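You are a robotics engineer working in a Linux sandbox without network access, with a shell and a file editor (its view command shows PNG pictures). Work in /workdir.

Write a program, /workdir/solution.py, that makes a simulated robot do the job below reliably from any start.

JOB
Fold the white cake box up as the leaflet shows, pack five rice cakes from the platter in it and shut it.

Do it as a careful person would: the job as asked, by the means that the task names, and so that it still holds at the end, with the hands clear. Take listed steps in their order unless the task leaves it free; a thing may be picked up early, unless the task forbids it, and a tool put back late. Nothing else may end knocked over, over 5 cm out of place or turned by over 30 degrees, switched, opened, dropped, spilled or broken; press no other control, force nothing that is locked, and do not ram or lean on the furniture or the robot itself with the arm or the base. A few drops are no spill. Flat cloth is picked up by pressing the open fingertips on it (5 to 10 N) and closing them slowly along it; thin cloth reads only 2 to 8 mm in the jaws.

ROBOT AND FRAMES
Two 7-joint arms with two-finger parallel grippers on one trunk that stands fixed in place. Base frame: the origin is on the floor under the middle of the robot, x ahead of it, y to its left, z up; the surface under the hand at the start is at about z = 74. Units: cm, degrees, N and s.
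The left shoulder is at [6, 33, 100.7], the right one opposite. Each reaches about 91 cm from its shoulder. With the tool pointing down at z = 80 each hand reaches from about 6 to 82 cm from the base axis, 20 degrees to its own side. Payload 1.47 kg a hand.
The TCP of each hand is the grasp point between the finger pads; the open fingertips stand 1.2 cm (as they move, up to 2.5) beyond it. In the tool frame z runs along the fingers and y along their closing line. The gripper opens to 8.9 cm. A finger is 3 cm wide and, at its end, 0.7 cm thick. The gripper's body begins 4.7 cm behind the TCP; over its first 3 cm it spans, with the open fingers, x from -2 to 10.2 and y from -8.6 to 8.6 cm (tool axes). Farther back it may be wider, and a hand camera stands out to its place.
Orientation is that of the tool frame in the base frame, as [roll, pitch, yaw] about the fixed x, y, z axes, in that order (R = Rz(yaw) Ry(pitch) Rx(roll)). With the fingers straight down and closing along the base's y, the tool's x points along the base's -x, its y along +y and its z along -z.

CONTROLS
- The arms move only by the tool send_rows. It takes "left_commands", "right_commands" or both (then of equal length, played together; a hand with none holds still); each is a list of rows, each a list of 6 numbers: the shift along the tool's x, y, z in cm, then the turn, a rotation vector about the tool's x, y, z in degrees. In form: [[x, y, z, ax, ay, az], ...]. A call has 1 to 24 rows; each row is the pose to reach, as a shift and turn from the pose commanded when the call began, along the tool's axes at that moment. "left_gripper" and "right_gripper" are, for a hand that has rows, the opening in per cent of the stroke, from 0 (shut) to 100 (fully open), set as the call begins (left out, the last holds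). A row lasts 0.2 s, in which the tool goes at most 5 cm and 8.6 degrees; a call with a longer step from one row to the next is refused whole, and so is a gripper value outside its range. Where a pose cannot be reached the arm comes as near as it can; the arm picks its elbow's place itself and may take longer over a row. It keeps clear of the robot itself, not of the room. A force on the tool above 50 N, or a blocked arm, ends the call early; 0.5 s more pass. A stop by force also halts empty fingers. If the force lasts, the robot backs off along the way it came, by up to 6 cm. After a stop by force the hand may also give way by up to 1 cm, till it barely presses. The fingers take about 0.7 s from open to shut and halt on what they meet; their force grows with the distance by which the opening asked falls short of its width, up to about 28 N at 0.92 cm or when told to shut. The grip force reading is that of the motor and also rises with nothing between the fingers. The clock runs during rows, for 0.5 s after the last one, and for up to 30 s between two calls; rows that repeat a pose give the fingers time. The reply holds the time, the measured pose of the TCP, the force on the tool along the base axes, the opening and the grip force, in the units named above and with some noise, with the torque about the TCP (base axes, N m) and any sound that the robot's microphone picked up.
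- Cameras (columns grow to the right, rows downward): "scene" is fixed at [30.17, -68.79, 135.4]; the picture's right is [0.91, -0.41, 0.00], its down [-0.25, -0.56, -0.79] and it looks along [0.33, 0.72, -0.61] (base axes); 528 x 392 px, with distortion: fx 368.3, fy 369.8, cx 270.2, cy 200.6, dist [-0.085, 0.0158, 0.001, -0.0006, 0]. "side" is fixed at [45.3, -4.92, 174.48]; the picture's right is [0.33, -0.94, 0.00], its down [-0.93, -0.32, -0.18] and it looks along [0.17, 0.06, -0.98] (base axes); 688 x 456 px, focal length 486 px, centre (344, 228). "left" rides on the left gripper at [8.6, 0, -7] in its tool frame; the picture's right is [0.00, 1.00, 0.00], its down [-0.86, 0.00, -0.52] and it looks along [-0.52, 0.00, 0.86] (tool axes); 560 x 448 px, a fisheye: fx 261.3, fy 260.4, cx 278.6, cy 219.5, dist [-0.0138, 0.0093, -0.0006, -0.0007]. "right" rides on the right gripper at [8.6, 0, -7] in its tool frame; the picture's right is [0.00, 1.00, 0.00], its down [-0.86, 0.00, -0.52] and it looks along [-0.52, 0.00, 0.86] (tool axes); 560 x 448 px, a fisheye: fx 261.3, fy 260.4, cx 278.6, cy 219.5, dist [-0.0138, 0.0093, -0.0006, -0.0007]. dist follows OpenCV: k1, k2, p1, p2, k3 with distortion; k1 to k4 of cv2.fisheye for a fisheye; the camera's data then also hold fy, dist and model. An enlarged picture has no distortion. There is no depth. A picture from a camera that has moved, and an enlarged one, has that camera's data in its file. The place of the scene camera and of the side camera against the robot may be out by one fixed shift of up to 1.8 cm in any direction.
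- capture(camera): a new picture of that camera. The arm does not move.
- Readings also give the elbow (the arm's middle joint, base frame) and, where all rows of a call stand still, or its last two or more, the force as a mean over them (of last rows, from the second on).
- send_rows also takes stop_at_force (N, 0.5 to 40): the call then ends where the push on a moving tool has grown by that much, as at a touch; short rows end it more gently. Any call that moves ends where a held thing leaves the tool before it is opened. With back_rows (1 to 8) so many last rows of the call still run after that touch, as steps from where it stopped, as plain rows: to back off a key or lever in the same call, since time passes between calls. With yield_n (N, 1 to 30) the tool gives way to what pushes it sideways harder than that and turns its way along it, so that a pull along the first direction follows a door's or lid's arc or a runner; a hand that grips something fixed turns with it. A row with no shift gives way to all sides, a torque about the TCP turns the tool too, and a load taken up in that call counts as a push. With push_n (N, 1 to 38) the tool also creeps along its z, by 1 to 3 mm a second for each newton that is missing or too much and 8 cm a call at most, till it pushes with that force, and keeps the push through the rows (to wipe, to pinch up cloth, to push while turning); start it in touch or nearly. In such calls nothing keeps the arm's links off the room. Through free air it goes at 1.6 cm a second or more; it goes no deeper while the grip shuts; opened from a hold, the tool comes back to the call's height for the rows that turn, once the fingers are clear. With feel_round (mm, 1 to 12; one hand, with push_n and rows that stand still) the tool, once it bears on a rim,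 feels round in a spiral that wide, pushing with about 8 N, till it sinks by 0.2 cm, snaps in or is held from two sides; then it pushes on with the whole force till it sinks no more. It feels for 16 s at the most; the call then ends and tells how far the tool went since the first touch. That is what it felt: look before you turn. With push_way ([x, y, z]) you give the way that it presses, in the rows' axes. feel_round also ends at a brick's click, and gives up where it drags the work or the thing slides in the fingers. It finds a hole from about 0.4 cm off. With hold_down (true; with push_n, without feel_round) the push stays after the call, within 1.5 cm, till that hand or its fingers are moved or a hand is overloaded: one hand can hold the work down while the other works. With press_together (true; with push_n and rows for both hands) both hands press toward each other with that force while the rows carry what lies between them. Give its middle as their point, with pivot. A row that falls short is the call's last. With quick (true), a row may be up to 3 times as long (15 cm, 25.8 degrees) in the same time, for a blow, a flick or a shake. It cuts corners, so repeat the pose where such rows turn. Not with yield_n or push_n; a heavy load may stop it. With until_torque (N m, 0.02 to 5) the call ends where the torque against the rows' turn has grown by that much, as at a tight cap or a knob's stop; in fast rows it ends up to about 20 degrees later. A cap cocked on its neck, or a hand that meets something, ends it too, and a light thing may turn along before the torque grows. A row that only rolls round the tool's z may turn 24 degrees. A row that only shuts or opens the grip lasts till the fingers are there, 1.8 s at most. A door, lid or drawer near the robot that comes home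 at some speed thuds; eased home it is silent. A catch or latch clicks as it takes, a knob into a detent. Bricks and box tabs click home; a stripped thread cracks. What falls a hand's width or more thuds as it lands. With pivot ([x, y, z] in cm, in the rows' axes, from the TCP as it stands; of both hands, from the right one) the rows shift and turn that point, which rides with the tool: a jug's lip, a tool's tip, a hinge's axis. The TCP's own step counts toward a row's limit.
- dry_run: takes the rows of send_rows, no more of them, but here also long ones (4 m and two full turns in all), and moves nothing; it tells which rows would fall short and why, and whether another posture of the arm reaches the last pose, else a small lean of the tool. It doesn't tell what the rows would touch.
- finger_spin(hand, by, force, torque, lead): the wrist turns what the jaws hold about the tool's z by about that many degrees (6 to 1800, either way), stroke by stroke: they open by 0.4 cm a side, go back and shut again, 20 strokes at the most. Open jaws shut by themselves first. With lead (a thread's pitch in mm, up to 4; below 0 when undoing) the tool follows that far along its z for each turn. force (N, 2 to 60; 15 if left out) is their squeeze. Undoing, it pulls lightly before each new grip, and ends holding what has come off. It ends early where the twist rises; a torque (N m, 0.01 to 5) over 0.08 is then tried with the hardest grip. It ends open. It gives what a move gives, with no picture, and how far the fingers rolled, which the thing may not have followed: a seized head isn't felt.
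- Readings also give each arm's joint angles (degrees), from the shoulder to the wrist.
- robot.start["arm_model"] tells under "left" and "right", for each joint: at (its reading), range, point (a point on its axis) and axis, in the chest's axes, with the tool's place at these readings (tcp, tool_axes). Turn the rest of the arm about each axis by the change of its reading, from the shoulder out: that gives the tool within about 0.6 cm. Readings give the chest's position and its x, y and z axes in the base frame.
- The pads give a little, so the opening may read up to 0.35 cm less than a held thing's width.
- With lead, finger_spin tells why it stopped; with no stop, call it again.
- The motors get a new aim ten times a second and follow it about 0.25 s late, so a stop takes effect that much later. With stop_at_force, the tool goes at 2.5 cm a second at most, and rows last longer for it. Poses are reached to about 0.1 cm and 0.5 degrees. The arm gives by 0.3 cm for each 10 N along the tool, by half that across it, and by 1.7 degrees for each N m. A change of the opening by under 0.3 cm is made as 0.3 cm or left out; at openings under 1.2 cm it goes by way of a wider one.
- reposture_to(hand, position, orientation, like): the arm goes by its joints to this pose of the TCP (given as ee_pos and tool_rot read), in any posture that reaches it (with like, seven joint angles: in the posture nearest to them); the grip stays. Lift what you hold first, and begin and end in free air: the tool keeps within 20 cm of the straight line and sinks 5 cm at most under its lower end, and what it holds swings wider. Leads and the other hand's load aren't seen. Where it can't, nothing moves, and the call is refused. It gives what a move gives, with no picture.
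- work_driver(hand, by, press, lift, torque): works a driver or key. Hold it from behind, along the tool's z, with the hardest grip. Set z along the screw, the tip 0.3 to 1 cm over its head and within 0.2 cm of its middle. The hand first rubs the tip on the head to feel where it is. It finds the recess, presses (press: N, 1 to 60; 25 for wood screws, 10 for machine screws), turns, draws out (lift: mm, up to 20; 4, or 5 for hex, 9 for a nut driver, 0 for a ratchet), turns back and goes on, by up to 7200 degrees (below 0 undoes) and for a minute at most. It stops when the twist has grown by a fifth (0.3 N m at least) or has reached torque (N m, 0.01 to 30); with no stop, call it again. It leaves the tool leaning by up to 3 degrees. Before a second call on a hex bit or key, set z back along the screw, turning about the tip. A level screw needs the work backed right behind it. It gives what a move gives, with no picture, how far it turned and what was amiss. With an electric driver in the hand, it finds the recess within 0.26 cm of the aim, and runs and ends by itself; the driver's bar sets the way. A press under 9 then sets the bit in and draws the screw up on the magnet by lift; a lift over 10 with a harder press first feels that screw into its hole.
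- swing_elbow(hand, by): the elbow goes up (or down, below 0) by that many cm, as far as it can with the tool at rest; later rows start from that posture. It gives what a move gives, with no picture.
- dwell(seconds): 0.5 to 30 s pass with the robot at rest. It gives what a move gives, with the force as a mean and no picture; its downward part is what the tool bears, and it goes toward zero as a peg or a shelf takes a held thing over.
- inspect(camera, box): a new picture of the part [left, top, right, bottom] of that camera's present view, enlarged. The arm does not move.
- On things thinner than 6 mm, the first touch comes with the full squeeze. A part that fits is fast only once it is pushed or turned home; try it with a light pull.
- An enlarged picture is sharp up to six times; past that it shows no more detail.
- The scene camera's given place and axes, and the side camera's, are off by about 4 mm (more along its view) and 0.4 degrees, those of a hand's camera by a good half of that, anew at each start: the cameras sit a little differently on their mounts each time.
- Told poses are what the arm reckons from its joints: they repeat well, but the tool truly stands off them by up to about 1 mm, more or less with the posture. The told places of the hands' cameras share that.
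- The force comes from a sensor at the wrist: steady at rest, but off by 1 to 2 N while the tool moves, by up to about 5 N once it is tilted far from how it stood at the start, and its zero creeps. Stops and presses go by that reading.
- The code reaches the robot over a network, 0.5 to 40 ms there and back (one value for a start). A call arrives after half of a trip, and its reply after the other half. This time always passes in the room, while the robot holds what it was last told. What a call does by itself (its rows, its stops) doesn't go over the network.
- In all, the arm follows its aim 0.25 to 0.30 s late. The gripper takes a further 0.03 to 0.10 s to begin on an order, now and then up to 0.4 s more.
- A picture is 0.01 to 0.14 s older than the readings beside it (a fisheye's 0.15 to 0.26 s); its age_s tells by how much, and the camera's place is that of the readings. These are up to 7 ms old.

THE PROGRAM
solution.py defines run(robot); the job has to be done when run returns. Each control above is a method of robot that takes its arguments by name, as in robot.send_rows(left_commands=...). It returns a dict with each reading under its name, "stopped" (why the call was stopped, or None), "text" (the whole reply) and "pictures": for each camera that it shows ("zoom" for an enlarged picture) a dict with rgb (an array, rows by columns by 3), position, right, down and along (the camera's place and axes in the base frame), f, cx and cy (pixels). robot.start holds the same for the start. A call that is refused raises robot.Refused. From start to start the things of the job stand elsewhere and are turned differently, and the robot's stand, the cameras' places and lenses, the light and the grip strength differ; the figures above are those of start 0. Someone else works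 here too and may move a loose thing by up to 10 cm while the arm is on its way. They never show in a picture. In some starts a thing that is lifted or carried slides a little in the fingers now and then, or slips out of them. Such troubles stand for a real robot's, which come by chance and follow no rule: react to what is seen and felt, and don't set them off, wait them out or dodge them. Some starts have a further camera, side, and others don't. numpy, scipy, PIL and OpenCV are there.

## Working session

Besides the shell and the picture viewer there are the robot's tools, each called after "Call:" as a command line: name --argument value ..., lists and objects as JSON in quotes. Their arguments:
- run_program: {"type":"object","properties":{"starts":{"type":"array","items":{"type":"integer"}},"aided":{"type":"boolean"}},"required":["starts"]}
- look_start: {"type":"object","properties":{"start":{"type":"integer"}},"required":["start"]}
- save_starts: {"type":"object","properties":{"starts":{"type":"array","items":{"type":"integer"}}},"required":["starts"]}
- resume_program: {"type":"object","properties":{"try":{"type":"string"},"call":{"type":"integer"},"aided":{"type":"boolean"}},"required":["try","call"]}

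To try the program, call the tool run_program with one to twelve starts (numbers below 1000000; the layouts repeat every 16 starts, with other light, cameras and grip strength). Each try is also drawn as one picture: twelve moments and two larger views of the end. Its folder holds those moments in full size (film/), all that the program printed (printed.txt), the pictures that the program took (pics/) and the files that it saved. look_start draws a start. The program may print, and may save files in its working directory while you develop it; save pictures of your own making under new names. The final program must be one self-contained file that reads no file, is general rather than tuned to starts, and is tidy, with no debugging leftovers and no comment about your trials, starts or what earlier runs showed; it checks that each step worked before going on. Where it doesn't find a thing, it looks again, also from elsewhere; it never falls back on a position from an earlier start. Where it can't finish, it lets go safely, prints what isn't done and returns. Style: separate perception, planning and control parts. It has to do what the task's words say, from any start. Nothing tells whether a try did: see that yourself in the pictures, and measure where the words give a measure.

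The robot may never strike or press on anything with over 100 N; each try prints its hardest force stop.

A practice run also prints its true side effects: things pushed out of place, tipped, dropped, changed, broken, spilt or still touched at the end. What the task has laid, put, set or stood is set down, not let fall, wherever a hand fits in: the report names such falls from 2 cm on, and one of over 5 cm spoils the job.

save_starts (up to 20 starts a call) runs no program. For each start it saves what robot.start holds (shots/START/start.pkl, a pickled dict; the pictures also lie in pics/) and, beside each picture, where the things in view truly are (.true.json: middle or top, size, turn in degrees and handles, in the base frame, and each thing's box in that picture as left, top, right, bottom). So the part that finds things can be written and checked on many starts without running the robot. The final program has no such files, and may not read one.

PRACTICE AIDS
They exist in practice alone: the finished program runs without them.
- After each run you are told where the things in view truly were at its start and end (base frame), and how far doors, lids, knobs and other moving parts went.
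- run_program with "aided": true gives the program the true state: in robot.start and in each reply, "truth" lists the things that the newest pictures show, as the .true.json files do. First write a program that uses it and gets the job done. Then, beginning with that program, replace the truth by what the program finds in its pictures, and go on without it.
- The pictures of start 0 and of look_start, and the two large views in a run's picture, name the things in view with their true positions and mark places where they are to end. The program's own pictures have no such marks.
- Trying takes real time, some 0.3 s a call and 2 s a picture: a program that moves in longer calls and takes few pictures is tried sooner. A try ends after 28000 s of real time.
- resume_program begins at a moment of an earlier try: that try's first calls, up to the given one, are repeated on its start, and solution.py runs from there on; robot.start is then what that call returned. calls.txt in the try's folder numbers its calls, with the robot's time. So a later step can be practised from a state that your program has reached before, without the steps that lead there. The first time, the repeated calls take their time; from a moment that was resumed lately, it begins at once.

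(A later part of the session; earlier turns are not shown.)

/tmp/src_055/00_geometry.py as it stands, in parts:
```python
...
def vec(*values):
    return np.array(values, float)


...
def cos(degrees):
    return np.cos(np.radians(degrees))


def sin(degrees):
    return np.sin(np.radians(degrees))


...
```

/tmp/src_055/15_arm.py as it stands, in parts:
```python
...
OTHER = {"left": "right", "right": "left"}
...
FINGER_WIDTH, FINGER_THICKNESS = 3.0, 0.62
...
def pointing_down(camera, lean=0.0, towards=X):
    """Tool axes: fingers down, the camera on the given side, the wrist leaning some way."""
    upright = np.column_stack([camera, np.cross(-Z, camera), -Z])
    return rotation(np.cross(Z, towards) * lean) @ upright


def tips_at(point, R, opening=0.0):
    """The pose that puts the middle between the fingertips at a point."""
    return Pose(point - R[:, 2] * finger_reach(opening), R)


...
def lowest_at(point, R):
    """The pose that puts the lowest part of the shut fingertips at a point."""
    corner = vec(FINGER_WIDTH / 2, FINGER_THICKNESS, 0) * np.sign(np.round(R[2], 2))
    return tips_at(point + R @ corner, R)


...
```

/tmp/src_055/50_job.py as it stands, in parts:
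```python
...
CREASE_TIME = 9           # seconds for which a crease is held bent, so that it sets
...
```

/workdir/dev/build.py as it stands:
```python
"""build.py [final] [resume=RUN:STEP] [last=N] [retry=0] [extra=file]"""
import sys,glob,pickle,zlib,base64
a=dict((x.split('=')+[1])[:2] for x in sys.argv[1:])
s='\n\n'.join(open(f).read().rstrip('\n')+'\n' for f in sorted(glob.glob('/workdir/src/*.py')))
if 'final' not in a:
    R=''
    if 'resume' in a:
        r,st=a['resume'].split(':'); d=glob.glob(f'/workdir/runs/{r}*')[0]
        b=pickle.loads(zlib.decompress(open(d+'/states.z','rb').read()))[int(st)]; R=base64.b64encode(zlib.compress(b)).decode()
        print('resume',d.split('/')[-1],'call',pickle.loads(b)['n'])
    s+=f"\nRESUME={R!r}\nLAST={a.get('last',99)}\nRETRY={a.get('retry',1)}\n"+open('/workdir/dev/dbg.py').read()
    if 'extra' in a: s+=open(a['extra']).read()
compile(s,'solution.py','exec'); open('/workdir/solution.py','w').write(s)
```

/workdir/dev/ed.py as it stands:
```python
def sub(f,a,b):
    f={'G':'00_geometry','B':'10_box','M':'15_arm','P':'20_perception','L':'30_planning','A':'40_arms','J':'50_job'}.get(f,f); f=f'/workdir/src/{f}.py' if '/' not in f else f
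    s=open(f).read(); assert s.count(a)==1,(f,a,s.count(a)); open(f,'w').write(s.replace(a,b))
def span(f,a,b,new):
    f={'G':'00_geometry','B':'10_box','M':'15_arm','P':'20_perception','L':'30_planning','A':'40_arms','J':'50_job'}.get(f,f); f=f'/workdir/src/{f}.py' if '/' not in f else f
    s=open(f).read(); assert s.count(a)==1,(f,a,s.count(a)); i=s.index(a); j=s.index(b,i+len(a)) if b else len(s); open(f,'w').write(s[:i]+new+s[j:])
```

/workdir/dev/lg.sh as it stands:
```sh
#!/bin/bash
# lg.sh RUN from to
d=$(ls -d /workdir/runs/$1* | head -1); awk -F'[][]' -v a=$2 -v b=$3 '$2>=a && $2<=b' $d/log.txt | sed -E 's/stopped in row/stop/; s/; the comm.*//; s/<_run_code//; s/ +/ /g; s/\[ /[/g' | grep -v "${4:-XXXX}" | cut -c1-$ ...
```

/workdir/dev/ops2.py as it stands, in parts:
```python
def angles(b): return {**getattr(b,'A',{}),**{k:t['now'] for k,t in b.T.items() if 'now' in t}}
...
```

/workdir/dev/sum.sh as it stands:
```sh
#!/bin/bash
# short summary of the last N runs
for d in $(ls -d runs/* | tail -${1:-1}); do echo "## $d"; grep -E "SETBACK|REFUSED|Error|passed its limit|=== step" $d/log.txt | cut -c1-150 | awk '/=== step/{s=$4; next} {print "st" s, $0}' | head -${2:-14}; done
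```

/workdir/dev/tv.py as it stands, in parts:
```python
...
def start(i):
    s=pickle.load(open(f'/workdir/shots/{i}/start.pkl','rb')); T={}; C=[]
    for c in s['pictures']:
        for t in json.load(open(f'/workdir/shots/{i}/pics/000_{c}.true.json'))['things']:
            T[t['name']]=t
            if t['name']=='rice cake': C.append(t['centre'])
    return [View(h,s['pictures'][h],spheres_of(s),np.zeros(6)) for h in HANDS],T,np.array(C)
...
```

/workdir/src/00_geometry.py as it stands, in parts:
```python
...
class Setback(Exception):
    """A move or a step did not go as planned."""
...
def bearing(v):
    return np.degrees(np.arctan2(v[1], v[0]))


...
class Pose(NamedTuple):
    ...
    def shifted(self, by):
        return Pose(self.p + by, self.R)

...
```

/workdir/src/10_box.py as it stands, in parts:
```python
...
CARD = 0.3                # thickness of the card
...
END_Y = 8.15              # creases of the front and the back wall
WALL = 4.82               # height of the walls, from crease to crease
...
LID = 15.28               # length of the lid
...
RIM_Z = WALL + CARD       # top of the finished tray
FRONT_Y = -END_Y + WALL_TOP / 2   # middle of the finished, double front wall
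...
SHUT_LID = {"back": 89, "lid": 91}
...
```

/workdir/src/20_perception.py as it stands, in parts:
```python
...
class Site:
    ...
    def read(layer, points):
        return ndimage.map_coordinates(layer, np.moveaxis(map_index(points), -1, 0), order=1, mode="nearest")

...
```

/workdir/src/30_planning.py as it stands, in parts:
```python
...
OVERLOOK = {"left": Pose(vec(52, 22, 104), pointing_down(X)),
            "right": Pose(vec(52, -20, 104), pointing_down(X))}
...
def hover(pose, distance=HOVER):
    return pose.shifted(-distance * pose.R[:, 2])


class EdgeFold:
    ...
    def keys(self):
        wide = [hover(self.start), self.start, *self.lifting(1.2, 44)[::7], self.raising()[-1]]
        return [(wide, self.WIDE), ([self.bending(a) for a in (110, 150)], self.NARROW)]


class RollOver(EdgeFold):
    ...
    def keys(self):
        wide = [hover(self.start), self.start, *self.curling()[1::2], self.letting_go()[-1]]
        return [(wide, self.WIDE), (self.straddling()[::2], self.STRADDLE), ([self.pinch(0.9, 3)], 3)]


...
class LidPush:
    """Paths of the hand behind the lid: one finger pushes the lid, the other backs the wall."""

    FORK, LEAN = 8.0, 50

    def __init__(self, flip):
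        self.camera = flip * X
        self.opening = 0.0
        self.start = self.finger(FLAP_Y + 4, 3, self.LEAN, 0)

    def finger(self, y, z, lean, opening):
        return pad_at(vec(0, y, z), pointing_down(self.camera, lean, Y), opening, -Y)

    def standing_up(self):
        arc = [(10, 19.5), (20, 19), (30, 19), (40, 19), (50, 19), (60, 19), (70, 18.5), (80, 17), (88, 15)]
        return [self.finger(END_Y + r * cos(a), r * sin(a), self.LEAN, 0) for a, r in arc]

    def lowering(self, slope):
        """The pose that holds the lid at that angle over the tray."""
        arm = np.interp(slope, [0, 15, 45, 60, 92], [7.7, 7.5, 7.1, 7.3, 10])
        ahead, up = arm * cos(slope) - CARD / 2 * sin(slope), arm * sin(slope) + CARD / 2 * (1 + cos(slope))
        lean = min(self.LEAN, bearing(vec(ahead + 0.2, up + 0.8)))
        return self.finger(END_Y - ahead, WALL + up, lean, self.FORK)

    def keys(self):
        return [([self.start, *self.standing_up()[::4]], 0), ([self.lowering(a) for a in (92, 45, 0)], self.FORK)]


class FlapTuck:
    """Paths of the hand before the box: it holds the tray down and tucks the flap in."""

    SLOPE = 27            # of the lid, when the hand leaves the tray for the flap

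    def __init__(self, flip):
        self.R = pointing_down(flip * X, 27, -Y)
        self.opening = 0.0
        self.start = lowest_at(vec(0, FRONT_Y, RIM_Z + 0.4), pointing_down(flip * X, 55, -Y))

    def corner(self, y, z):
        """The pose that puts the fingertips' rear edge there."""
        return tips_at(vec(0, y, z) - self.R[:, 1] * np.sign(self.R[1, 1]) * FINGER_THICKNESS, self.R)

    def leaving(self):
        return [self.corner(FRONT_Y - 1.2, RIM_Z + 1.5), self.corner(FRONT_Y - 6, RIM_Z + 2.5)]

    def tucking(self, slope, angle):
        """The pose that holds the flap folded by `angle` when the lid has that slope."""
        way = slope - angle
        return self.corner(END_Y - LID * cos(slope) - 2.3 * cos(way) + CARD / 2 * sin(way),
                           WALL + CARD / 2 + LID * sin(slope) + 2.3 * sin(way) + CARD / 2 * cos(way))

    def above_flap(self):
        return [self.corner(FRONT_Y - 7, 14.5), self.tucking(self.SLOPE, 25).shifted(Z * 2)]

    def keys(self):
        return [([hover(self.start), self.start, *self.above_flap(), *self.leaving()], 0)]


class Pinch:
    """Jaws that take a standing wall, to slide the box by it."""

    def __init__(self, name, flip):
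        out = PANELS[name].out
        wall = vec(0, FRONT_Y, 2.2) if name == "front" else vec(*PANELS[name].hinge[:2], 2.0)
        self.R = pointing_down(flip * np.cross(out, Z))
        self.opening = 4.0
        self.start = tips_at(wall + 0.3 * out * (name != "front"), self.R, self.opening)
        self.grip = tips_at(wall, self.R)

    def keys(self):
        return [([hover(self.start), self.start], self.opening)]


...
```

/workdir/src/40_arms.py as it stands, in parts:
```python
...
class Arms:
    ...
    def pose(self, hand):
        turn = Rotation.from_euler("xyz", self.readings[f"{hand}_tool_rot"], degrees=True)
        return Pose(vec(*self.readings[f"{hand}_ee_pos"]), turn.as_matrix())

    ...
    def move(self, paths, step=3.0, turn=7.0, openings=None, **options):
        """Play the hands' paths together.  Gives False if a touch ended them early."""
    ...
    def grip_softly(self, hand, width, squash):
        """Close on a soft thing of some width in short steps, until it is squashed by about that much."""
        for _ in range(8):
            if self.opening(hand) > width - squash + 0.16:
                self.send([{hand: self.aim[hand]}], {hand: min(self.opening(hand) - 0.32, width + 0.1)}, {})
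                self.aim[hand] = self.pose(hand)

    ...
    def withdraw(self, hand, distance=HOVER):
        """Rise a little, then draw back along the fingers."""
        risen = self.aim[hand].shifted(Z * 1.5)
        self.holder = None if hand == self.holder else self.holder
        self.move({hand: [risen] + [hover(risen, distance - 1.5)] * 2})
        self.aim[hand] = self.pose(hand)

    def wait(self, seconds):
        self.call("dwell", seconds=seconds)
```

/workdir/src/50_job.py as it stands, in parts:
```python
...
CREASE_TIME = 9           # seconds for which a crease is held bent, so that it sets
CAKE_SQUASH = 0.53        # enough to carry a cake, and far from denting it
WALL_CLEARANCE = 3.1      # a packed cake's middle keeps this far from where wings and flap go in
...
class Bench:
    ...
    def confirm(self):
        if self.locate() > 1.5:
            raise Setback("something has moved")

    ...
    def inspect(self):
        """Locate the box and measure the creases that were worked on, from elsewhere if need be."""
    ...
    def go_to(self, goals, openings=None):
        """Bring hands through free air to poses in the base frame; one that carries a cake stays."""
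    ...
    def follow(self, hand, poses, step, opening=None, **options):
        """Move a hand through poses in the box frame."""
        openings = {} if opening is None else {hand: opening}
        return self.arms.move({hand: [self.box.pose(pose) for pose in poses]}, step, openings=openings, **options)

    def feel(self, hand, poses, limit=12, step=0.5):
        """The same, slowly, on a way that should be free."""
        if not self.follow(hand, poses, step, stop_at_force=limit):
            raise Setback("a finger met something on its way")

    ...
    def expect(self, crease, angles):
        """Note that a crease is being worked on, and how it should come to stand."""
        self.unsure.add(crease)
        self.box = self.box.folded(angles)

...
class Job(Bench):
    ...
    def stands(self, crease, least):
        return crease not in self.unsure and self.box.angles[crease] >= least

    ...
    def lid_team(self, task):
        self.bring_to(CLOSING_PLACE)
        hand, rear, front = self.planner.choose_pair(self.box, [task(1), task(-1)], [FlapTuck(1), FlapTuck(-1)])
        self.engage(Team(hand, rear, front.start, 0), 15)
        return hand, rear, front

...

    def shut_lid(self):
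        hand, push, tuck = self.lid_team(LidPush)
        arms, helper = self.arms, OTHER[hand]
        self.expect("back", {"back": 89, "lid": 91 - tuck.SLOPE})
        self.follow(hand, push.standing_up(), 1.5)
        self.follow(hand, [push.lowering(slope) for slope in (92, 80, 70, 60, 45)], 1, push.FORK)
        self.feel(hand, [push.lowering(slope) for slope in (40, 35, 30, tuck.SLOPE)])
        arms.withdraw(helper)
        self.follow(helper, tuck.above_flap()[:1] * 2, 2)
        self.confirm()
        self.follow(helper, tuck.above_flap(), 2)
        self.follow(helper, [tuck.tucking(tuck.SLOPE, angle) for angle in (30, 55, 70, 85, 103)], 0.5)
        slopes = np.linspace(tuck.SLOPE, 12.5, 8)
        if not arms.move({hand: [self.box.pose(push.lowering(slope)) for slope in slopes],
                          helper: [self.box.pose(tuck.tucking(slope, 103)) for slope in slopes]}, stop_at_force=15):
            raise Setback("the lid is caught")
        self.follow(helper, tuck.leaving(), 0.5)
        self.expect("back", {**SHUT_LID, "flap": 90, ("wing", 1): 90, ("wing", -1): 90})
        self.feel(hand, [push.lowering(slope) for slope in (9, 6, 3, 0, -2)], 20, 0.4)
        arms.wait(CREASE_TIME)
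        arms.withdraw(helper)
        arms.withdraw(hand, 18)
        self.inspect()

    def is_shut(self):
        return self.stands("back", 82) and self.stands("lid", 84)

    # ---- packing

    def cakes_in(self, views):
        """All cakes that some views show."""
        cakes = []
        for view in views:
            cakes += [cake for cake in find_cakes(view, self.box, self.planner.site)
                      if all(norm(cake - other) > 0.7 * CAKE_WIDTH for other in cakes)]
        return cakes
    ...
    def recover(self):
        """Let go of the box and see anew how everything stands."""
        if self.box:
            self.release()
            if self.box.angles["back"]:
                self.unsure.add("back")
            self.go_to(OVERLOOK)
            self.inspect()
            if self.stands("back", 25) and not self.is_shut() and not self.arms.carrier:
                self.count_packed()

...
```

```bash
cd /workdir; dev/lg.sh 056 501 512; sed -n 503,506p runs/056_start7/calls.txt | cut -c1-300; python3 - <<'E'
import pickle
s=pickle.load(open('/workdir/shots/0/start.pkl','rb'))
for h in ('left','right'): print([j['range'] for j in s['arm_model'][h]['joints']] if 'joints' in s['arm_model'][h] else s['arm_model'][h].keys())
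E
```

```text
[501] take_cake<pack_cake l p[-2.97 -31.91 11.07] F[-0.1 -0.2 0.1] w6.47/0.1 
[502] take_cake<pack_cake l p[-2.98 -32. 4.1 ] F[-0. -0.3 0.2] w6.47/0.1 
[503] grip_softly<take_cake l p[-2.98 -32. 4.1 ] F[-0. -0.3 0.2] w4.49/0.1 
[504] grip_softly<take_cake l p[-2.99 -32. 4.16] F[0.8 -0.2 2.5] w3.68/12.2 
[505] pack_cake l p[-2.99 -31.98 4.72] F[-0.1 -0. 0.1] w4.2/0.0 !! stop 1 (left hand): the held thing left the tool
[506] pack_cake l p[-2.94 -31.99 7.35] F[-0.2 -0.2 -0.2] w4.2/0.7 
[507] in hand True
[508] pack_cake l p[0.02 0.52 9.24] F[-0.2 -0.2 -0.3] w4.2/0.7 
[509] in hand True
[511] look moved 0.23 0.62/49 [47.94 -4.12 164.26] err [-0.1 -0.4 0.3] true [48.0, -3.7, 74.1] 164.0 tilt 0
[512] set_down<pack_cake l p[0.04 0.49 3.29] F[-0. -0.2 1.9] w4.2/1.0 
503 933.5 s send_rows
504 934.4 s send_rows
505 935.1 s send_rows
506 936.7 s send_rows
dict_keys(['at', 'range', 'point', 'axis', 'slides', 'tcp', 'tool_axes'])
dict_keys(['at', 'range', 'point', 'axis', 'slides', 'tcp', 'tool_axes'])
```

```bash
cd /workdir; python3 - <<'E'
import pickle
s=pickle.load(open('/workdir/shots/0/start.pkl','rb'))
print(s['arm_model']['right']['range'])
exec(open('/workdir/dev/ed.py').read())
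sub('J','CAKE_SQUASH = 0.53 ','CAKE_SQUASH = 0.45 ')
sub('A','width + 0.1)}','width + 0.2)}')
span('L','''    def lowering(self, slope):''','''class Pinch''','''    def lowering(self, slope):
        """The pose that holds the lid at that angle over the tray, with the arm's give allowed for."""
        arm, slope = np.interp(slope, [0, 15, 45, 60, 92], [7.7, 7.5, 7.1, 7.3, 10]), slope - 2
        ahead, up = arm * cos(slope) - CARD / 2 * sin(slope), arm * sin(slope) + CARD / 2 * (1 + cos(slope))
        lean = min(self.MOST_LEAN, bearing(vec(ahead + 0.2, up + 0.8)))
        return self.finger(END_Y - ahead, WALL + up, lean, self.FORK)

    def keys(self):
        return [([self.start, *self.standing_up()[::4]], 0), ([self.lowering(a) for a in (92, 60, 0)], self.FORK)]


class FlapTuck:
    """Paths of the hand before the box: it holds the tray down and tucks the flap in."""

    SLOPE = 27            # of the lid, when the hand leaves the tray for the flap

    def __init__(self, flip):
        self.R = pointing_down(flip * X, 55, -Y)
        self.opening = 0.0
        self.start = lowest_at(vec(0, FRONT_Y, RIM_Z + 0.4), self.R)

    def corner(self, y, z):
        """The pose that puts the fingertips' upper edge there."""
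        return tips_at(vec(0, y, z) - self.R[:, 1] * np.sign(self.R[1, 1]) * FINGER_THICKNESS, self.R)

    def tucking(self, slope, droop):
        """The pose that makes the flap droop by that angle when the lid has that slope."""
        y, z = END_Y - LID * cos(slope), WALL + CARD / 2 + LID * sin(slope)
        arm = min(2.3, (z - RIM_Z - 1.25) / max(sin(droop), 0.1))
        return self.corner(y - arm * cos(droop) - CARD / 2 * sin(droop), z - arm * sin(droop) + CARD / 2 * cos(droop))

    def above_flap(self):
        return [self.corner(FRONT_Y - 7, 13), self.tucking(self.SLOPE, 0).shifted(Z * 2)]

    def guiding(self):
        """Slopes of the lid, and the poses that lead the flap down behind the front wall."""
        return [(slope, self.tucking(slope, min(100, 70 + 2.2 * slope))) for slope in np.linspace(self.SLOPE, 9, 10)]

    def keys(self):
        return [([hover(self.start), self.start, *self.above_flap()], 0)]


''')
sub('L','FORK, LEAN = 8.0, 50','FORK, LEAN, MOST_LEAN = 8.0, 50, 65')
span('J','''    def shut_lid(self):''','''    # ---- packing''','''    def shut_lid(self):
        hand, push, tuck = self.lid_team(LidPush)
        arms, helper = self.arms, OTHER[hand]
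        self.expect("back", {"back": 89, "lid": 91 - tuck.SLOPE})
        self.follow(hand, push.standing_up(), 1.5)
        self.follow(hand, [push.lowering(92)], 1, push.FORK)
        self.feel(hand, [push.lowering(slope) for slope in (80, 70, 60, 50, 42, 34, tuck.SLOPE)], 15)
        arms.withdraw(helper)
        self.follow(helper, tuck.above_flap()[:1] * 2, 2)
        self.confirm()
        self.follow(helper, tuck.above_flap(), 2)
        self.follow(helper, [tuck.tucking(tuck.SLOPE, droop) for droop in range(0, 101, 20)], 0.5)
        slopes, poses = zip(*tuck.guiding())
        if not arms.move({hand: [self.box.pose(push.lowering(slope)) for slope in slopes],
                          helper: [self.box.pose(pose) for pose in poses]}, stop_at_force=15):
            raise Setback("the lid is caught")
        arms.withdraw(helper, 10)
        self.expect("back", {**SHUT_LID, "flap": 90, ("wing", 1): 90, ("wing", -1): 90})
        self.feel(hand, [push.lowering(slope) for slope in (6, 3, 0, -1)], 20, 0.4)
        arms.wait(CREASE_TIME)
        arms.withdraw(hand, 18)
        self.go_to(OVERLOOK)
        self.inspect()

    def is_shut(self):
        return self.stands("back", 80) and self.stands("lid", 175 - self.box.angles["back"])

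''')
sub('J','''            if self.stands("back", 25) and not self.is_shut() and not self.arms.carrier:''','''            if self.stands("back", 25) and not self.box.angles["lid"] and not self.arms.carrier:''')
sub('A','''        risen = self.aim[hand].shifted(Z * 1.5)
        self.holder = None if hand == self.holder else self.holder
        self.move({hand: [risen] + [hover(risen, distance - 1.5)] * 2})''','''        risen = hover(self.aim[hand], 0.7).shifted(Z * 1.0)
        self.holder = None if hand == self.holder else self.holder
        self.move({hand: [risen] + [hover(risen, distance - 1.7)] * 2})''')
E
python3 dev/build.py resume=056_start7:18
```

```text
[[-175.0, 175.0], [-116.0, 118.0], [-175.0, 175.0], [-3.0, 181.0], [-175.0, 175.0], [-95.0, 178.0], [-175.0, 175.0]]
resume 056_start7 call 517
```

Call:
resume_program --try "056_start7" --call 517 --aided true

```text
start 7: the program ran to its end; ended at 1004 s after 30 calls; force stops 1, the hardest at 50 N; side effects: none; picture: runs/057_start7/film.png
truly, at the start (base frame, cm): white cake box middle [56.7, -8.0, 74.1], turned -169.0 degrees; rice cake middle [51.6, 15.8, 76.1], turned -143.0 degrees; white cake box inside top [56.7, -8.1, 74.3], turned -169.0 degrees; rice cake middle [47.1, 22.6, 76.1], turned 150.0 degrees; rice cake middle [52.2, 28.9, 76.1], turned 83.0 degrees; rice cake middle [59.8, 26.1, 76.1], turned 16.0 degrees; rice cake middle [59.4, 18.0, 76.1], turned -76.0 degrees; platter middle [54.0, 22.3, 74.5], turned -164.0 degrees; white cake box right side middle [45.8, -10.0, 74.1], turned to -0.0 degrees (shut 90.0, open 0.0); white cake box right front ear middle [43.8, 0.6, 74.1], turned to -0.0 degrees (shut 90.0, open 0.0); white cake box inner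 wall middle [53.7, 7.8, 74.1], turned to -0.0 degrees (shut 90.0, open 0.0); white cake box right back ear middle [47.8, -20.3, 74.1], turned to 0.0 degrees (shut 90.0, open 0.0); white cake box wall top middle [54.2, 5.1, 74.1], turned to -0.0 degrees (shut 90.0, open 0.0); white cake box front wall middle [54.7, 2.4, 74.1], turned to -0.0 degrees (shut 90.0, open 0.0); white cake box back wall middle [58.6, -18.4, 74.1], turned to -0.0 degrees (shut 90.0, open 0.0); white cake box right lid wing middle [50.7, -30.4, 74.1], turned to 0.0 degrees (shut 90.0, open 0.0)
truly, at the end (base frame, cm): white cake box middle [48.3, -3.3, 74.1], turned 164.0 degrees; rice cake middle [51.2, -8.5, 75.4], turned 149.0 degrees; white cake box inside top [48.3, -3.4, 74.3], turned 164.0 degrees; rice cake middle [43.5, -6.2, 75.4], turned -146.0 degrees; rice cake middle [52.2, 28.8, 76.1], turned 81.0 degrees; rice cake middle [59.8, 26.1, 76.1], turned 16.0 degrees; rice cake middle [58.6, 16.4, 76.1], turned -77.0 degrees; white cake box left back ear middle [51.9, -12.5, 76.6], turned to 89.5 degrees (shut 90.0, open 0.0); white cake box back wall middle [46.0, -11.2, 76.6], turned to 88.4 degrees (shut 90.0, open 0.0); platter middle [54.0, 22.3, 74.5], turned -164.0 degrees; white cake box lid middle [48.2, -3.9, 78.8], turned to 92.9 degrees (shut 90.0, open 0.0); white cake box wall top middle [50.5, 4.3, 79.0], turned to 90.4 degrees (shut 90.0, open 0.0); white cake box left lid wing middle [56.1, -5.9, 76.9], turned to 90.5 degrees (shut 90.0, open 0.0); white cake box left side middle [56.7, -5.7, 76.6], turned to 89.4 degrees (shut 90.0, open 0.0); white cake box right back ear middle [40.4, -9.2, 76.6], turned to 89.5 degrees (shut 90.0, open 0.0); white cake box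 front wall middle [50.6, 4.6, 76.6], turned to 89.4 degrees (shut 90.0, open 0.0)
truly, parts that move: white cake box right side turns from 90 (shut) to 0 (open) degrees: -0 at the start, -0 to 89.6 on the way, 89.5 at the end; white cake box right front ear turns from 90 (shut) to 0 (open) degrees: -0 at the start, -0 to -0 on the way, -0 at the end; white cake box inner wall turns from 90 (shut) to 0 (open) degrees: -0 at the start, -0 to 88.7 on the way, 88.7 at the end; white cake box right back ear turns from 90 (shut) to 0 (open) degrees: 0 at the start, 0 to 90.1 on the way, 89.5 at the end; white cake box wall top turns from 90 (shut) to 0 (open) degrees: -0 at the start, -0 to 90.5 on the way, 90.4 at the end; white cake box front wall turns from 90 (shut) to 0 (open) degrees: -0 at the start, -0 to 90.1 on the way, 89.4 at the end; white cake box back wall turns from 90 (shut) to 0 (open) degrees: -0 at the start, -0 to 90.5 on the way, 88.4 at the end; white cake box right lid wing turns from 90 (shut) to 0 (open) degrees: 0 at the start, 0 to 88.5 on the way, 88.4 at the end
calls 547 real 42 s clicks 2 front=89 top=90 inner=89 back=88 lid=93 flap=87 s+=90 w+=88 e++=90 s-=89 w-=90 e-+=90 e--=90
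```

```bash
cd /workdir; dev/lg.sh 057 517 630 "travel\|route\|descend"
```

```text
[517] === step 18 shut the lid
[521] look moved 0.56 0.68/48 [48.18 -3.45 164.02] err [0.1 0.3 0. ] true [48.1, -3.7, 74.1] 164.0 tilt 0
[524] press<engage l p[-0.06 -9.4 6.54] F[4. -1.3 13.4] w0.0/19.7 
[526] look moved 0.09 0.64/35 [48.17 -3.49 163.78] err [0.1 0.2 -0.2] true [48.1, -3.7, 74.1] 164.0 tilt 0
[529] shut_lid r p[0.13 14.02 18.48] F[0.3 0.5 0.4] w0.0/22.9 lid=6 
[530] shut_lid r p[0.13 10.51 16.44] F[-0.4 0.5 0.3] w0.0/23.0 
[531] shut_lid r p[0.12 11.38 11.98] F[0.4 0.6 0.4] w8.0/0.0 back=88 
[532] feel<shut_lid r p[0.13 5.85 7.38] F[0.1 1.8 1.7] w8.0/0.2 back=90 lid=63 e++=90 e-+=90 
[533] withdraw<shut_lid l p[0.1 -14.42 10.2 ] F[0.2 -0.3 -0.7] w0.0/19.1 
[534] shut_lid l p[-0.07 -17.17 13.88] F[-0.5 -0.1 -0.5] w0.0/19.4 
[536] look moved 0.19 0.69/18 [48.26 -3.34 163.65] err [0.1 0.3 -0.3] true [48.2, -3.6, 74.1] 164.0 tilt 0
[537] shut_lid l p[-0. -10.14 14.92] F[-0.4 -0.2 -1. ] w0.0/20.1 
[538] shut_lid l p[-0.09 -7.79 10.49] F[-1.5 -3.9 -0.5] w0.0/20.1 back=89 flap=106 
[539] shut_lid l p[-0. -9.38 7.23] F[-0.3 -0.5 -0.4] w0.0/20.4 r p[0.06 4.93 6.53] F[-0.9 1.1 3. ] w8.0/0.4 lid=81 flap=96 
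[540] withdraw<shut_lid l p[-0.02 -16.82 13.45] F[-0.2 -0.4 -0.4] w0.0/20.4 
[541] feel<shut_lid r p[0.15 4.6 5.83] F[-0. 0.4 1.7] w8.0/0.1 lid=92 flap=88 
[542] wait<shut_lid l p[-0.02 -16.78 13.43] F[-0.2 -0.3 -0.4] w0.0/20.0 r p[0.14 4.58 5.84] F[-0. 0.1 1. ] w8.0/0.0 
[543] withdraw<shut_lid r p[0.04 6.04 23.82] F[-0.2 -0.3 0.5] w8.0/0.0 
[547] look moved 0.18 0.70/32 [48.39 -3.45 163.64] err [0.1 -0.2 -0.4] true [48.3, -3.3, 74.1] 164.0 tilt 0
[547] fold back=89 lid=92 clear 224 true back=88 lid=93
[547] === done 18 err [0.1 -0.2 -0.4] true [48.3, -3.3, 74.1] 164.0 tilt 0 belief front=90 top=82 inner=98 back=89 lid=92 flap=90 s+=97 w+=90 e++=85 e+-=88 s-=93 w-=90 e-
```

View /workdir/runs/057_start7/film.png

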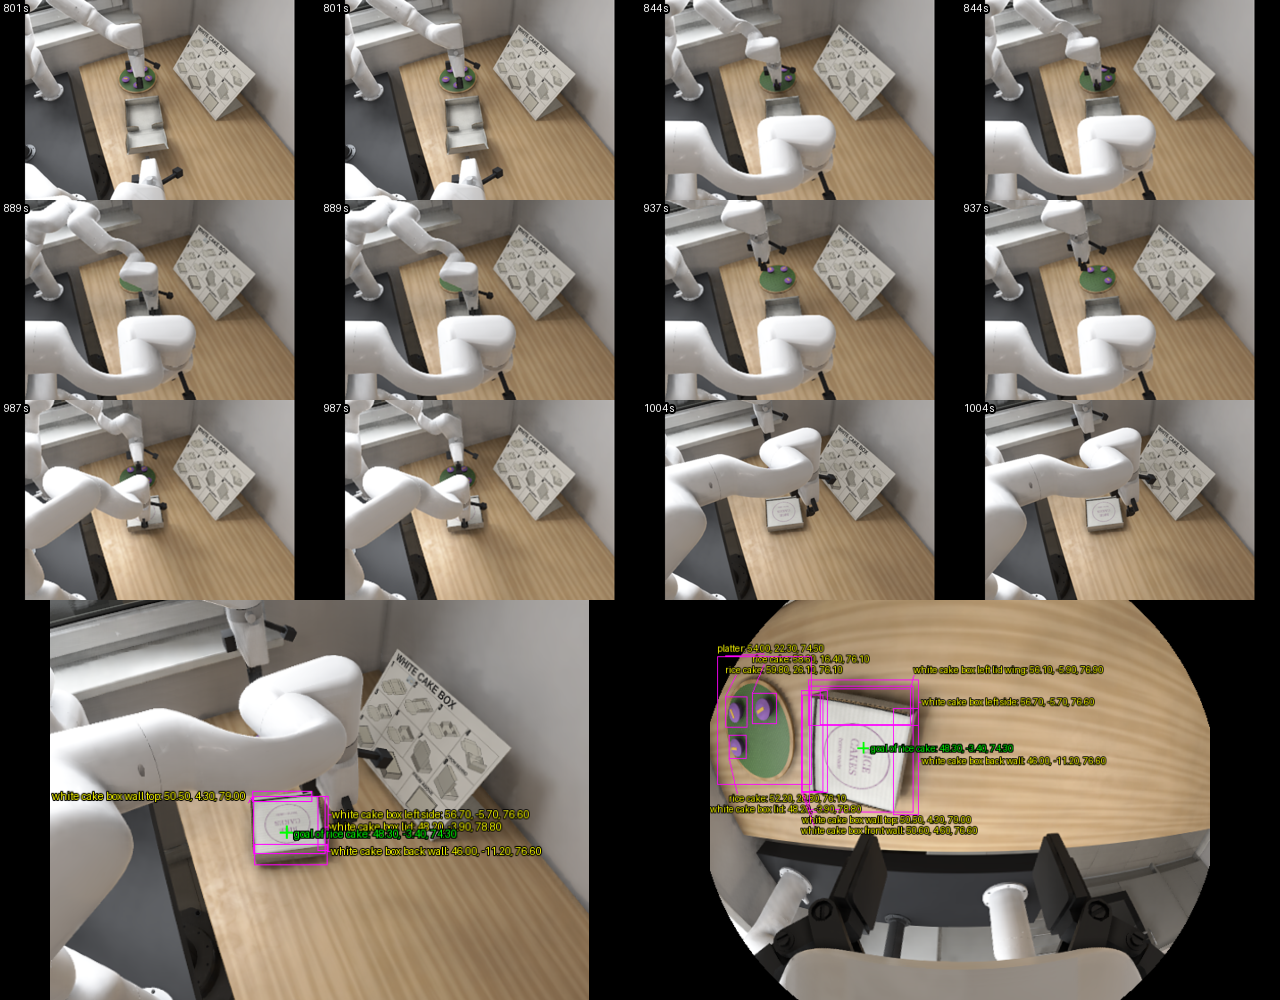

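```bash
cd /workdir; grep -v "send_rows$\|capture$" runs/057_start7/calls.txt | cut -c1-160 | head -40; grep -n "limit" runs/055_start7/log.txt | cut -c1-200
```

```text
2 6.7 s swing_elbow
33 79.2 s dwell
39 87.2 s swing_elbow
78 152.7 s swing_elbow
91 184.2 s dwell
111 235.6 s dwell
133 279.9 s dwell
153 327.3 s dwell
159 336.3 s swing_elbow
176 374.5 s dwell
194 408.5 s dwell
222 457.7 s dwell
268 539.8 s swing_elbow
288 585.5 s dwell
295 595.7 s swing_elbow
329 653.5 s dwell
336 662.5 s swing_elbow
359 714.1 s dwell
385 754.1 s dwell
405 794.2 s dwell
412 804.7 s swing_elbow
542 996.1 s dwell
```

```bash
cd /workdir; python3 dev/build.py
```

```text
(no output)
```

Call:
run_program --starts '[0,1,6,10]' --aided true

```text
start 0: the program ran to its end; ended at 371 s after 200 calls; force stops 1, the hardest at 50 N; side effects: none; picture: runs/058_start0/film.png
truly, at the start (base frame, cm): white cake box middle [65.1, -12.0, 74.1], turned 126.0 degrees; rice cake middle [62.5, 15.6, 76.1], turned -145.0 degrees; white cake box inside top [64.9, -12.1, 74.3], turned 126.0 degrees; rice cake middle [70.6, 16.1, 76.1], turned -78.0 degrees; rice cake middle [59.5, 23.1, 76.1], turned 148.0 degrees; rice cake middle [72.6, 24.0, 76.1], turned -11.0 degrees; rice cake middle [65.8, 28.3, 76.1], turned 56.0 degrees; white cake box right back ear middle [50.0, -9.3, 74.1], turned to 0.0 degrees (shut 90.0, open 0.0); white cake box right lid wing middle [42.2, -16.2, 74.1], turned to 0.0 degrees (shut 90.0, open 0.0); white cake box back wall middle [56.5, -18.2, 74.1], turned to -0.0 degrees (shut 90.0, open 0.0); white cake box right side middle [58.6, -3.1, 74.1], turned to -0.0 degrees (shut 90.0, open 0.0); white cake box lid middle [48.3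, -24.1, 74.1], turned to 0.0 degrees (shut 90.0, open 0.0); platter middle [66.2, 21.4, 74.5], turned -32.0 degrees; white cake box lid flap middle [40.6, -29.8, 74.1], turned to 0.0 degrees (shut 90.0, open 0.0); white cake box left back ear middle [63.0, -27.1, 74.1], turned to 0.0 degrees (shut 90.0, open 0.0); white cake box right front ear middle [67.3, 3.2, 74.1], turned to -0.0 degrees (shut 90.0, open 0.0)
truly, at the end (base frame, cm): white cake box middle [49.6, -12.4, 74.1], turned 165.0 degrees; rice cake middle [62.5, 15.6, 76.1], turned -145.0 degrees; white cake box inside top [49.5, -12.6, 74.3], turned 165.0 degrees; rice cake middle [70.6, 16.1, 76.1], turned -78.0 degrees; rice cake middle [59.5, 23.1, 76.1], turned 148.0 degrees; rice cake middle [72.6, 24.0, 76.1], turned -11.0 degrees; rice cake middle [65.8, 28.3, 76.1], turned 56.0 degrees; white cake box left back ear middle [53.5, -22.3, 76.8], turned to 75.2 degrees (shut 90.0, open 0.0); white cake box left side middle [58.2, -14.8, 76.6], turned to 83.4 degrees (shut 90.0, open 0.0); white cake box right back ear middle [41.5, -18.4, 76.8], turned to 88.9 degrees (shut 90.0, open 0.0); white cake box back wall middle [46.8, -22.6, 74.2], turned to 0.1 degrees (shut 90.0, open 0.0); white cake box left front ear middle [57.5, -6.3, 76.9], turned to 86.9 degrees (shut 90.0, open 0.0); white cake box right side middle [41.0, -10.1, 76.6], turned to 83.4 degrees (shut 90.0, open 0.0); white cake box right front ear middle [45.8, -3.2, 76.9], turned to 87.5 degrees (shut 90.0, open 0.0); platter middle [66.2, 21.4, 74.5], turned -32.0 degrees; white cake box lid middle [44.2, -32.3, 74.2], turned to -0.1 degrees (shut 90.0, open 0.0)
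truly, parts that move: white cake box right back ear turns from 90 (shut) to 0 (open) degrees: 0 at the start, -12.2 to 149.6 on the way, 88.9 at the end; white cake box right lid wing turns from 90 (shut) to 0 (open) degrees: 0 at the start, 0 to 0.1 on the way, 0.1 at the end; white cake box back wall turns from 90 (shut) to 0 (open) degrees: -0 at the start, -0.1 to 0.2 on the way, 0.1 at the end; white cake box right side turns from 90 (shut) to 0 (open) degrees: -0 at the start, -0 to 140.4 on the way, 83.4 at the end; white cake box lid turns from 90 (shut) to 0 (open) degrees: 0 at the start, -0.2 to 0 on the way, -0.1 at the end; white cake box lid flap turns from 90 (shut) to 0 (open) degrees: 0 at the start, 0 to 0 on the way, 0 at the end; white cake box left back ear turns from 90 (shut) to 0 (open) degrees: 0 at the start, -11.8 to 147.2 on the way, 75.2 at the end; white cake box right front ear turns from 90 (shut) to 0 (open) degrees: -0 at the start, -12.3 to 147.4 on the way, 87.5 at the end
fold in the left back ear: stopped in row 2 (left hand): the force on the tool passed its limit at 50 N (the readings are from after the stop); the commanded pose is now the measured one
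fold in the left back ear: the state of the box isn't seen
fold in the left back ear: the state of the box isn't seen
fold in the left back ear: the state of the box isn't seen
fold in the left back ear: the state of the box isn't seen
fold in the left back ear: the state of the box isn't seen
FAILED 6 fold in the left back ear
calls 200 real 223 s clicks 0 s+=83 e++=89 e+-=88 s-=83 e-+=75 e--=87

start 1: the program ran to its end; ended at 1082 s after 574 calls; force stops 1, the hardest at 50 N; side effects: none; picture: runs/058_start1/film.png
truly, at the start (base frame, cm): white cake box middle [42.2, -11.7, 74.1], turned -101.0 degrees; rice cake middle [38.6, 17.5, 76.1], turned -151.0 degrees; white cake box inside top [42.3, -11.7, 74.3], turned -101.0 degrees; rice cake middle [35.2, 24.8, 76.1], turned 142.0 degrees; rice cake middle [48.2, 26.5, 76.1], turned 8.0 degrees; rice cake middle [46.7, 18.5, 76.1], turned -84.0 degrees; rice cake middle [41.0, 30.4, 76.1], turned 75.0 degrees; platter middle [41.9, 23.5, 74.5], turned -172.0 degrees; white cake box left side middle [44.3, -0.8, 74.1], turned to -0.0 degrees (shut 90.0, open 0.0); white cake box front wall middle [31.8, -9.6, 74.1], turned to -0.0 degrees (shut 90.0, open 0.0); white cake box left front ear middle [33.7, 1.2, 74.1], turned to -0.0 degrees (shut 90.0, open 0.0); white cake box wall top middle [29.1, -9.1, 74.1], turned to -0.0 degrees (shut 90.0, open 0.0); white cake box inner wall middle [26.4, -8.6, 74.1], turned to -0.0 degrees (shut 90.0, open 0.0); white cake box back wall middle [52.5, -13.7, 74.1], turned to -0.0 degrees (shut 90.0, open 0.0); white cake box left back ear middle [54.6, -2.9, 74.1], turned to 0.0 degrees (shut 90.0, open 0.0); white cake box right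 side middle [40.0, -22.5, 74.1], turned to -0.0 degrees (shut 90.0, open 0.0)
truly, at the end (base frame, cm): white cake box middle [48.0, -2.7, 74.1], turned 165.0 degrees; rice cake middle [51.4, -7.4, 75.4], turned 139.0 degrees; white cake box inside top [48.0, -2.9, 74.3], turned 165.0 degrees; rice cake middle [43.3, -5.3, 75.4], turned -135.0 degrees; rice cake middle [53.0, -1.1, 75.4], turned 62.0 degrees; rice cake middle [44.6, 1.0, 75.4], turned -82.0 degrees; rice cake middle [48.0, -3.2, 75.4], turned 9.0 degrees; white cake box left back ear middle [51.8, -11.8, 76.6], turned to 89.6 degrees (shut 90.0, open 0.0); white cake box back wall middle [46.0, -10.6, 76.6], turned to 89.8 degrees (shut 90.0, open 0.0); white cake box wall top middle [50.0, 4.9, 79.0], turned to 81.6 degrees (shut 90.0, open 0.0); white cake box lid middle [47.9, -3.2, 78.8], turned to 91.2 degrees (shut 90.0, open 0.0); white cake box left lid wing middle [55.8, -5.0, 77.0], turned to 94.0 degrees (shut 90.0, open 0.0); platter middle [41.9, 23.5, 74.5], turned -172.0 degrees; white cake box left side middle [56.4, -4.9, 76.6], turned to 89.2 degrees (shut 90.0, open 0.0); white cake box front wall middle [50.1, 5.2, 76.6], turned to 89.5 degrees (shut 90.0, open 0.0); white cake box right front ear middle [44.4, 6.3, 76.6], turned to 89.6 degrees (shut 90.0, open 0.0)
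truly, parts that move: white cake box left side turns from 90 (shut) to 0 (open) degrees: -0 at the start, -0 to 143 on the way, 89.2 at the end; white cake box front wall turns from 90 (shut) to 0 (open) degrees: -0 at the start, -0 to 90.8 on the way, 89.5 at the end; white cake box left front ear turns from 90 (shut) to 0 (open) degrees: -0 at the start, -19.4 to 146.2 on the way, 89.6 at the end; white cake box wall top turns from 90 (shut) to 0 (open) degrees: -0 at the start, -0 to 98.3 on the way, 81.6 at the end; white cake box inner wall turns from 90 (shut) to 0 (open) degrees: -0 at the start, -0 to 107.7 on the way, 97.4 at the end; white cake box back wall turns from 90 (shut) to 0 (open) degrees: -0 at the start, -0.1 to 90.5 on the way, 89.8 at the end; white cake box left back ear turns from 90 (shut) to 0 (open) degrees: 0 at the start, -19.4 to 146.8 on the way, 89.6 at the end; white cake box right side turns from 90 (shut) to 0 (open) degrees: -0 at the start, -0 to 140.3 on the way, 89.3 at the end
fold in the left front ear: stopped in row 19 (left hand): the force on the tool passed its limit at 50 N (the readings are from after the stop); the commanded pose is now the measured one
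pack cake 1: the cake isn't between the fingers
pack cake 3: the cake isn't between the fingers
pack cake 4: the cake isn't between the fingers
calls 574 real 649 s clicks 2 front=90 top=82 inner=97 back=90 lid=91 flap=89 s+=89 w+=92 e++=90 e+-=90 s-=89 w-=94 e-+=90 e--=90

start 6: the program ran to its end; ended at 1096 s after 584 calls; force stops 1, the hardest at 50 N; side effects: none; picture: runs/058_start6/film.png
truly, at the start (base frame, cm): white cake box middle [53.5, -12.7, 74.1], turned 116.0 degrees; rice cake middle [67.3, 17.3, 76.1], turned -135.0 degrees; white cake box inside top [53.4, -12.8, 74.3], turned 116.0 degrees; rice cake middle [63.1, 24.2, 76.1], turned 158.0 degrees; rice cake middle [68.4, 30.3, 76.1], turned 66.0 degrees; rice cake middle [75.2, 19.1, 76.1], turned -68.0 degrees; rice cake middle [75.9, 27.1, 76.1], turned -1.0 degrees; white cake box right back ear middle [39.2, -7.5, 74.1], turned to 0.0 degrees (shut 90.0, open 0.0); white cake box right lid wing middle [30.3, -13.1, 74.1], turned to 0.0 degrees (shut 90.0, open 0.0); white cake box back wall middle [44.0, -17.4, 74.1], turned to -0.0 degrees (shut 90.0, open 0.0); white cake box lid middle [35.0, -21.9, 74.1], turned to -0.0 degrees (shut 90.0, open 0.0); white cake box right side middle [48.6, -2.8, 74.1], turned to -0.0 degrees (shut 90.0, open 0.0); white cake box lid flap middle [26.4, -26.2, 74.1], turned to -0.0 degrees (shut 90.0, open 0.0); white cake box left back ear middle [49.0, -27.3, 74.1], turned to 0.0 degrees (shut 90.0, open 0.0); white cake box left lid wing middle [39.2, -31.0, 74.1], turned to 0.0 degrees (shut 90.0, open 0.0); white cake box right front ear middle [58.2, 1.9, 74.1], turned to -0.0 degrees (shut 90.0, open 0.0)
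truly, at the end (base frame, cm): white cake box middle [48.5, -2.1, 74.1], turned 165.0 degrees; rice cake middle [51.8, -6.9, 75.4], turned 172.0 degrees; white cake box inside top [48.5, -2.3, 74.3], turned 165.0 degrees; rice cake middle [43.7, -4.7, 75.4], turned -135.0 degrees; rice cake middle [53.5, -0.9, 75.4], turned 50.0 degrees; rice cake middle [45.1, 1.5, 75.4], turned -68.0 degrees; rice cake middle [48.6, -2.8, 75.4], turned -17.0 degrees; white cake box left back ear middle [52.2, -11.3, 76.6], turned to 89.5 degrees (shut 90.0, open 0.0); white cake box back wall middle [46.4, -10.0, 76.6], turned to 89.0 degrees (shut 90.0, open 0.0); white cake box wall top middle [50.6, 5.4, 79.0], turned to 81.8 degrees (shut 90.0, open 0.0); white cake box lid middle [48.3, -2.7, 78.7], turned to 92.9 degrees (shut 90.0, open 0.0); white cake box left lid wing middle [56.2, -4.6, 76.8], turned to 93.2 degrees (shut 90.0, open 0.0); white cake box front wall middle [50.6, 5.8, 76.6], turned to 89.5 degrees (shut 90.0, open 0.0); white cake box left side middle [56.9, -4.4, 76.6], turned to 89.4 degrees (shut 90.0, open 0.0); white cake box right back ear middle [40.7, -8.1, 76.6], turned to 89.5 degrees (shut 90.0, open 0.0); white cake box right front ear middle [45.0, 6.9, 76.6], turned to 89.6 degrees (shut 90.0, open 0.0)
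truly, parts that move: white cake box right back ear turns from 90 (shut) to 0 (open) degrees: 0 at the start, -17.6 to 149 on the way, 89.5 at the end; white cake box right lid wing turns from 90 (shut) to 0 (open) degrees: 0 at the start, -0.1 to 151.5 on the way, 89.9 at the end; white cake box back wall turns from 90 (shut) to 0 (open) degrees: -0 at the start, -0.2 to 90.5 on the way, 89 at the end; white cake box lid turns from 90 (shut) to 0 (open) degrees: -0 at the start, -0.9 to 92.9 on the way, 92.9 at the end; white cake box right side turns from 90 (shut) to 0 (open) degrees: -0 at the start, -0.1 to 142.4 on the way, 89.4 at the end; white cake box lid flap turns from 90 (shut) to 0 (open) degrees: -0 at the start, -0 to 109.4 on the way, 87.1 at the end; white cake box left back ear turns from 90 (shut) to 0 (open) degrees: 0 at the start, -12.3 to 146.3 on the way, 89.5 at the end; white cake box left lid wing turns from 90 (shut) to 0 (open) degrees: 0 at the start, 0 to 156.9 on the way, 93.2 at the end
fold up side wall 1: stopped in row 5 (right hand): the force on the tool passed its limit at 50 N (the readings are from after the stop); the commanded pose is now the measured one
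fold up side wall 2: the edge slipped off the finger
fold in the left wing: the edge slipped off the finger
pack cake 1: a finger met something beside the cake
calls 584 real 610 s clicks 2 front=90 top=82 inner=97 back=89 lid=93 flap=87 s+=89 w+=90 e++=90 e+-=90 s-=89 w-=93 e-+=90 e--=90

start 10: the program ran to its end; ended at 1012 s after 515 calls; force stops 0; side effects: none; picture: runs/058_start10/film.png
truly, at the start (base frame, cm): white cake box middle [53.0, 7.4, 74.1], turned 122.0 degrees; rice cake middle [55.4, 42.6, 76.1], turned 16.0 degrees; white cake box inside top [52.9, 7.4, 74.3], turned 122.0 degrees; rice cake middle [44.7, 35.1, 76.1], turned 175.0 degrees; rice cake middle [57.8, 34.9, 76.1], turned -51.0 degrees; rice cake middle [47.3, 42.8, 76.1], turned 108.0 degrees; rice cake middle [51.2, 30.2, 76.1], turned -118.0 degrees; white cake box back wall middle [44.1, 1.8, 74.1], turned to -0.0 degrees (shut 90.0, open 0.0); white cake box left back ear middle [50.1, -7.5, 74.1], turned to 0.0 degrees (shut 90.0, open 0.0); white cake box lid middle [35.6, -3.6, 74.1], turned to 0.0 degrees (shut 90.0, open 0.0); white cake box right back ear middle [38.2, 11.1, 74.1], turned to 0.0 degrees (shut 90.0, open 0.0); white cake box left side middle [59.0, -1.9, 74.1], turned to -0.0 degrees (shut 90.0, open 0.0); white cake box right side middle [47.1, 16.8, 74.1], turned to -0.0 degrees (shut 90.0, open 0.0); white cake box left lid wing middle [40.7, -12.3, 74.1], turned to 0.0 degrees (shut 90.0, open 0.0); white cake box right lid wing middle [30.0, 4.7, 74.1], turned to 0.0 degrees (shut 90.0, open 0.0); white cake box front wall middle [62.0, 13.1, 74.1], turned to -0.0 degrees (shut 90.0, open 0.0)
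truly, at the end (base frame, cm): white cake box middle [47.0, -3.2, 74.1], turned 165.0 degrees; rice cake middle [50.2, -7.9, 75.4], turned 160.0 degrees; white cake box inside top [47.0, -3.4, 74.3], turned 165.0 degrees; rice cake middle [41.8, -5.7, 75.4], turned 78.0 degrees; rice cake middle [51.9, -1.6, 75.4], turned -132.0 degrees; rice cake middle [43.7, 0.6, 75.4], turned -14.0 degrees; rice cake middle [46.8, -3.7, 75.4], turned -67.0 degrees; white cake box left back ear middle [50.7, -12.4, 76.6], turned to 89.6 degrees (shut 90.0, open 0.0); white cake box back wall middle [44.9, -11.1, 76.6], turned to 89.9 degrees (shut 90.0, open 0.0); white cake box lid middle [46.9, -3.7, 78.7], turned to 92.0 degrees (shut 90.0, open 0.0); white cake box wall top middle [49.1, 4.3, 79.0], turned to 82.1 degrees (shut 90.0, open 0.0); white cake box left lid wing middle [54.7, -5.6, 76.8], turned to 94.6 degrees (shut 90.0, open 0.0); white cake box left side middle [55.4, -5.5, 76.6], turned to 89.4 degrees (shut 90.0, open 0.0); white cake box right back ear middle [39.2, -9.2, 76.6], turned to 89.6 degrees (shut 90.0, open 0.0); white cake box front wall middle [49.2, 4.7, 76.6], turned to 89.5 degrees (shut 90.0, open 0.0); white cake box inner wall middle [49.0, 4.0, 76.7], turned to 97.0 degrees (shut 90.0, open 0.0)
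truly, parts that move: white cake box back wall turns from 90 (shut) to 0 (open) degrees: -0 at the start, -0.4 to 90.5 on the way, 89.9 at the end; white cake box left back ear turns from 90 (shut) to 0 (open) degrees: 0 at the start, -16.1 to 147.8 on the way, 89.6 at the end; white cake box lid turns from 90 (shut) to 0 (open) degrees: 0 at the start, -0.3 to 92 on the way, 92 at the end; white cake box right back ear turns from 90 (shut) to 0 (open) degrees: 0 at the start, -15.9 to 146.9 on the way, 89.6 at the end; white cake box left side turns from 90 (shut) to 0 (open) degrees: -0 at the start, -0 to 141.8 on the way, 89.4 at the end; white cake box right side turns from 90 (shut) to 0 (open) degrees: -0 at the start, -0 to 141.8 on the way, 89.5 at the end; white cake box left lid wing turns from 90 (shut) to 0 (open) degrees: 0 at the start, 0 to 159.1 on the way, 94.6 at the end; white cake box right lid wing turns from 90 (shut) to 0 (open) degrees: 0 at the start, 0 to 153.3 on the way, 91 at the end
raise the lid: the holding finger finds nothing to press on
calls 515 real 590 s clicks 2 front=90 top=82 inner=97 back=90 lid=92 flap=88 s+=90 w+=91 e++=90 e+-=90 s-=89 w-=95 e-+=90 e--=90
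```

```bash
cd /workdir; dev/sum.sh 4
```

```text
## runs/058_start0
st6 [145]     fold_ear<_run_code r p[-6.81  3.8   4.45] F[-0.2 -0.8  0.7] w3.29/0.7 e-+=147 !! stopped in row 2 (left hand): the force on the tool passed 
st6 [145] SETBACK stopped in row 2 (left hand): the force on the tool passed its limit at 50 N (the readings are from after the stop); the commanded pose 
st6 [158] SETBACK the state of the box isn't seen 
st6 [168] SETBACK the state of the box isn't seen 
st6 [178] SETBACK the state of the box isn't seen 
st6 [188] SETBACK the state of the box isn't seen 
st6 [198] SETBACK the state of the box isn't seen 
## runs/058_start1
st3 [92] SETBACK the box isn't seen ['0.51/32', '0.51/32', '0.51/32']
st4 [108]     fold_ear<_run_code r p[-6.45 -6.54  4.62] F[-0.9 -0.9  0.7] w4.32/0.0 s+=70 s-=128 e--=1 !! stopped in row 19 (left hand): the force on the 
st4 [108] SETBACK stopped in row 19 (left hand): the force on the tool passed its limit at 50 N (the readings are from after the stop); the commanded pose
st13 [383] SETBACK the cake isn't between the fingers 
st15 [450] SETBACK the cake isn't between the fingers 
st16 [493] SETBACK the cake isn't between the fingers 
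## runs/058_start10
st12 [315] SETBACK the holding finger finds nothing to press on 
## runs/058_start6
st1 [24]     lift_edge<fold_by_edge l p[10.23 -0.05  2.22] F[0.9 0.7 1.7] w6.05/0.8  !! stopped in row 5 (right hand): the force on the tool passed its li
st1 [24] SETBACK stopped in row 5 (right hand): the force on the tool passed its limit at 50 N (the readings are from after the stop); the commanded pose 
st2 [83] SETBACK the edge slipped off the finger 
st9 [333] SETBACK the edge slipped off the finger 
st13 [435] SETBACK a finger met something beside the cake 
```

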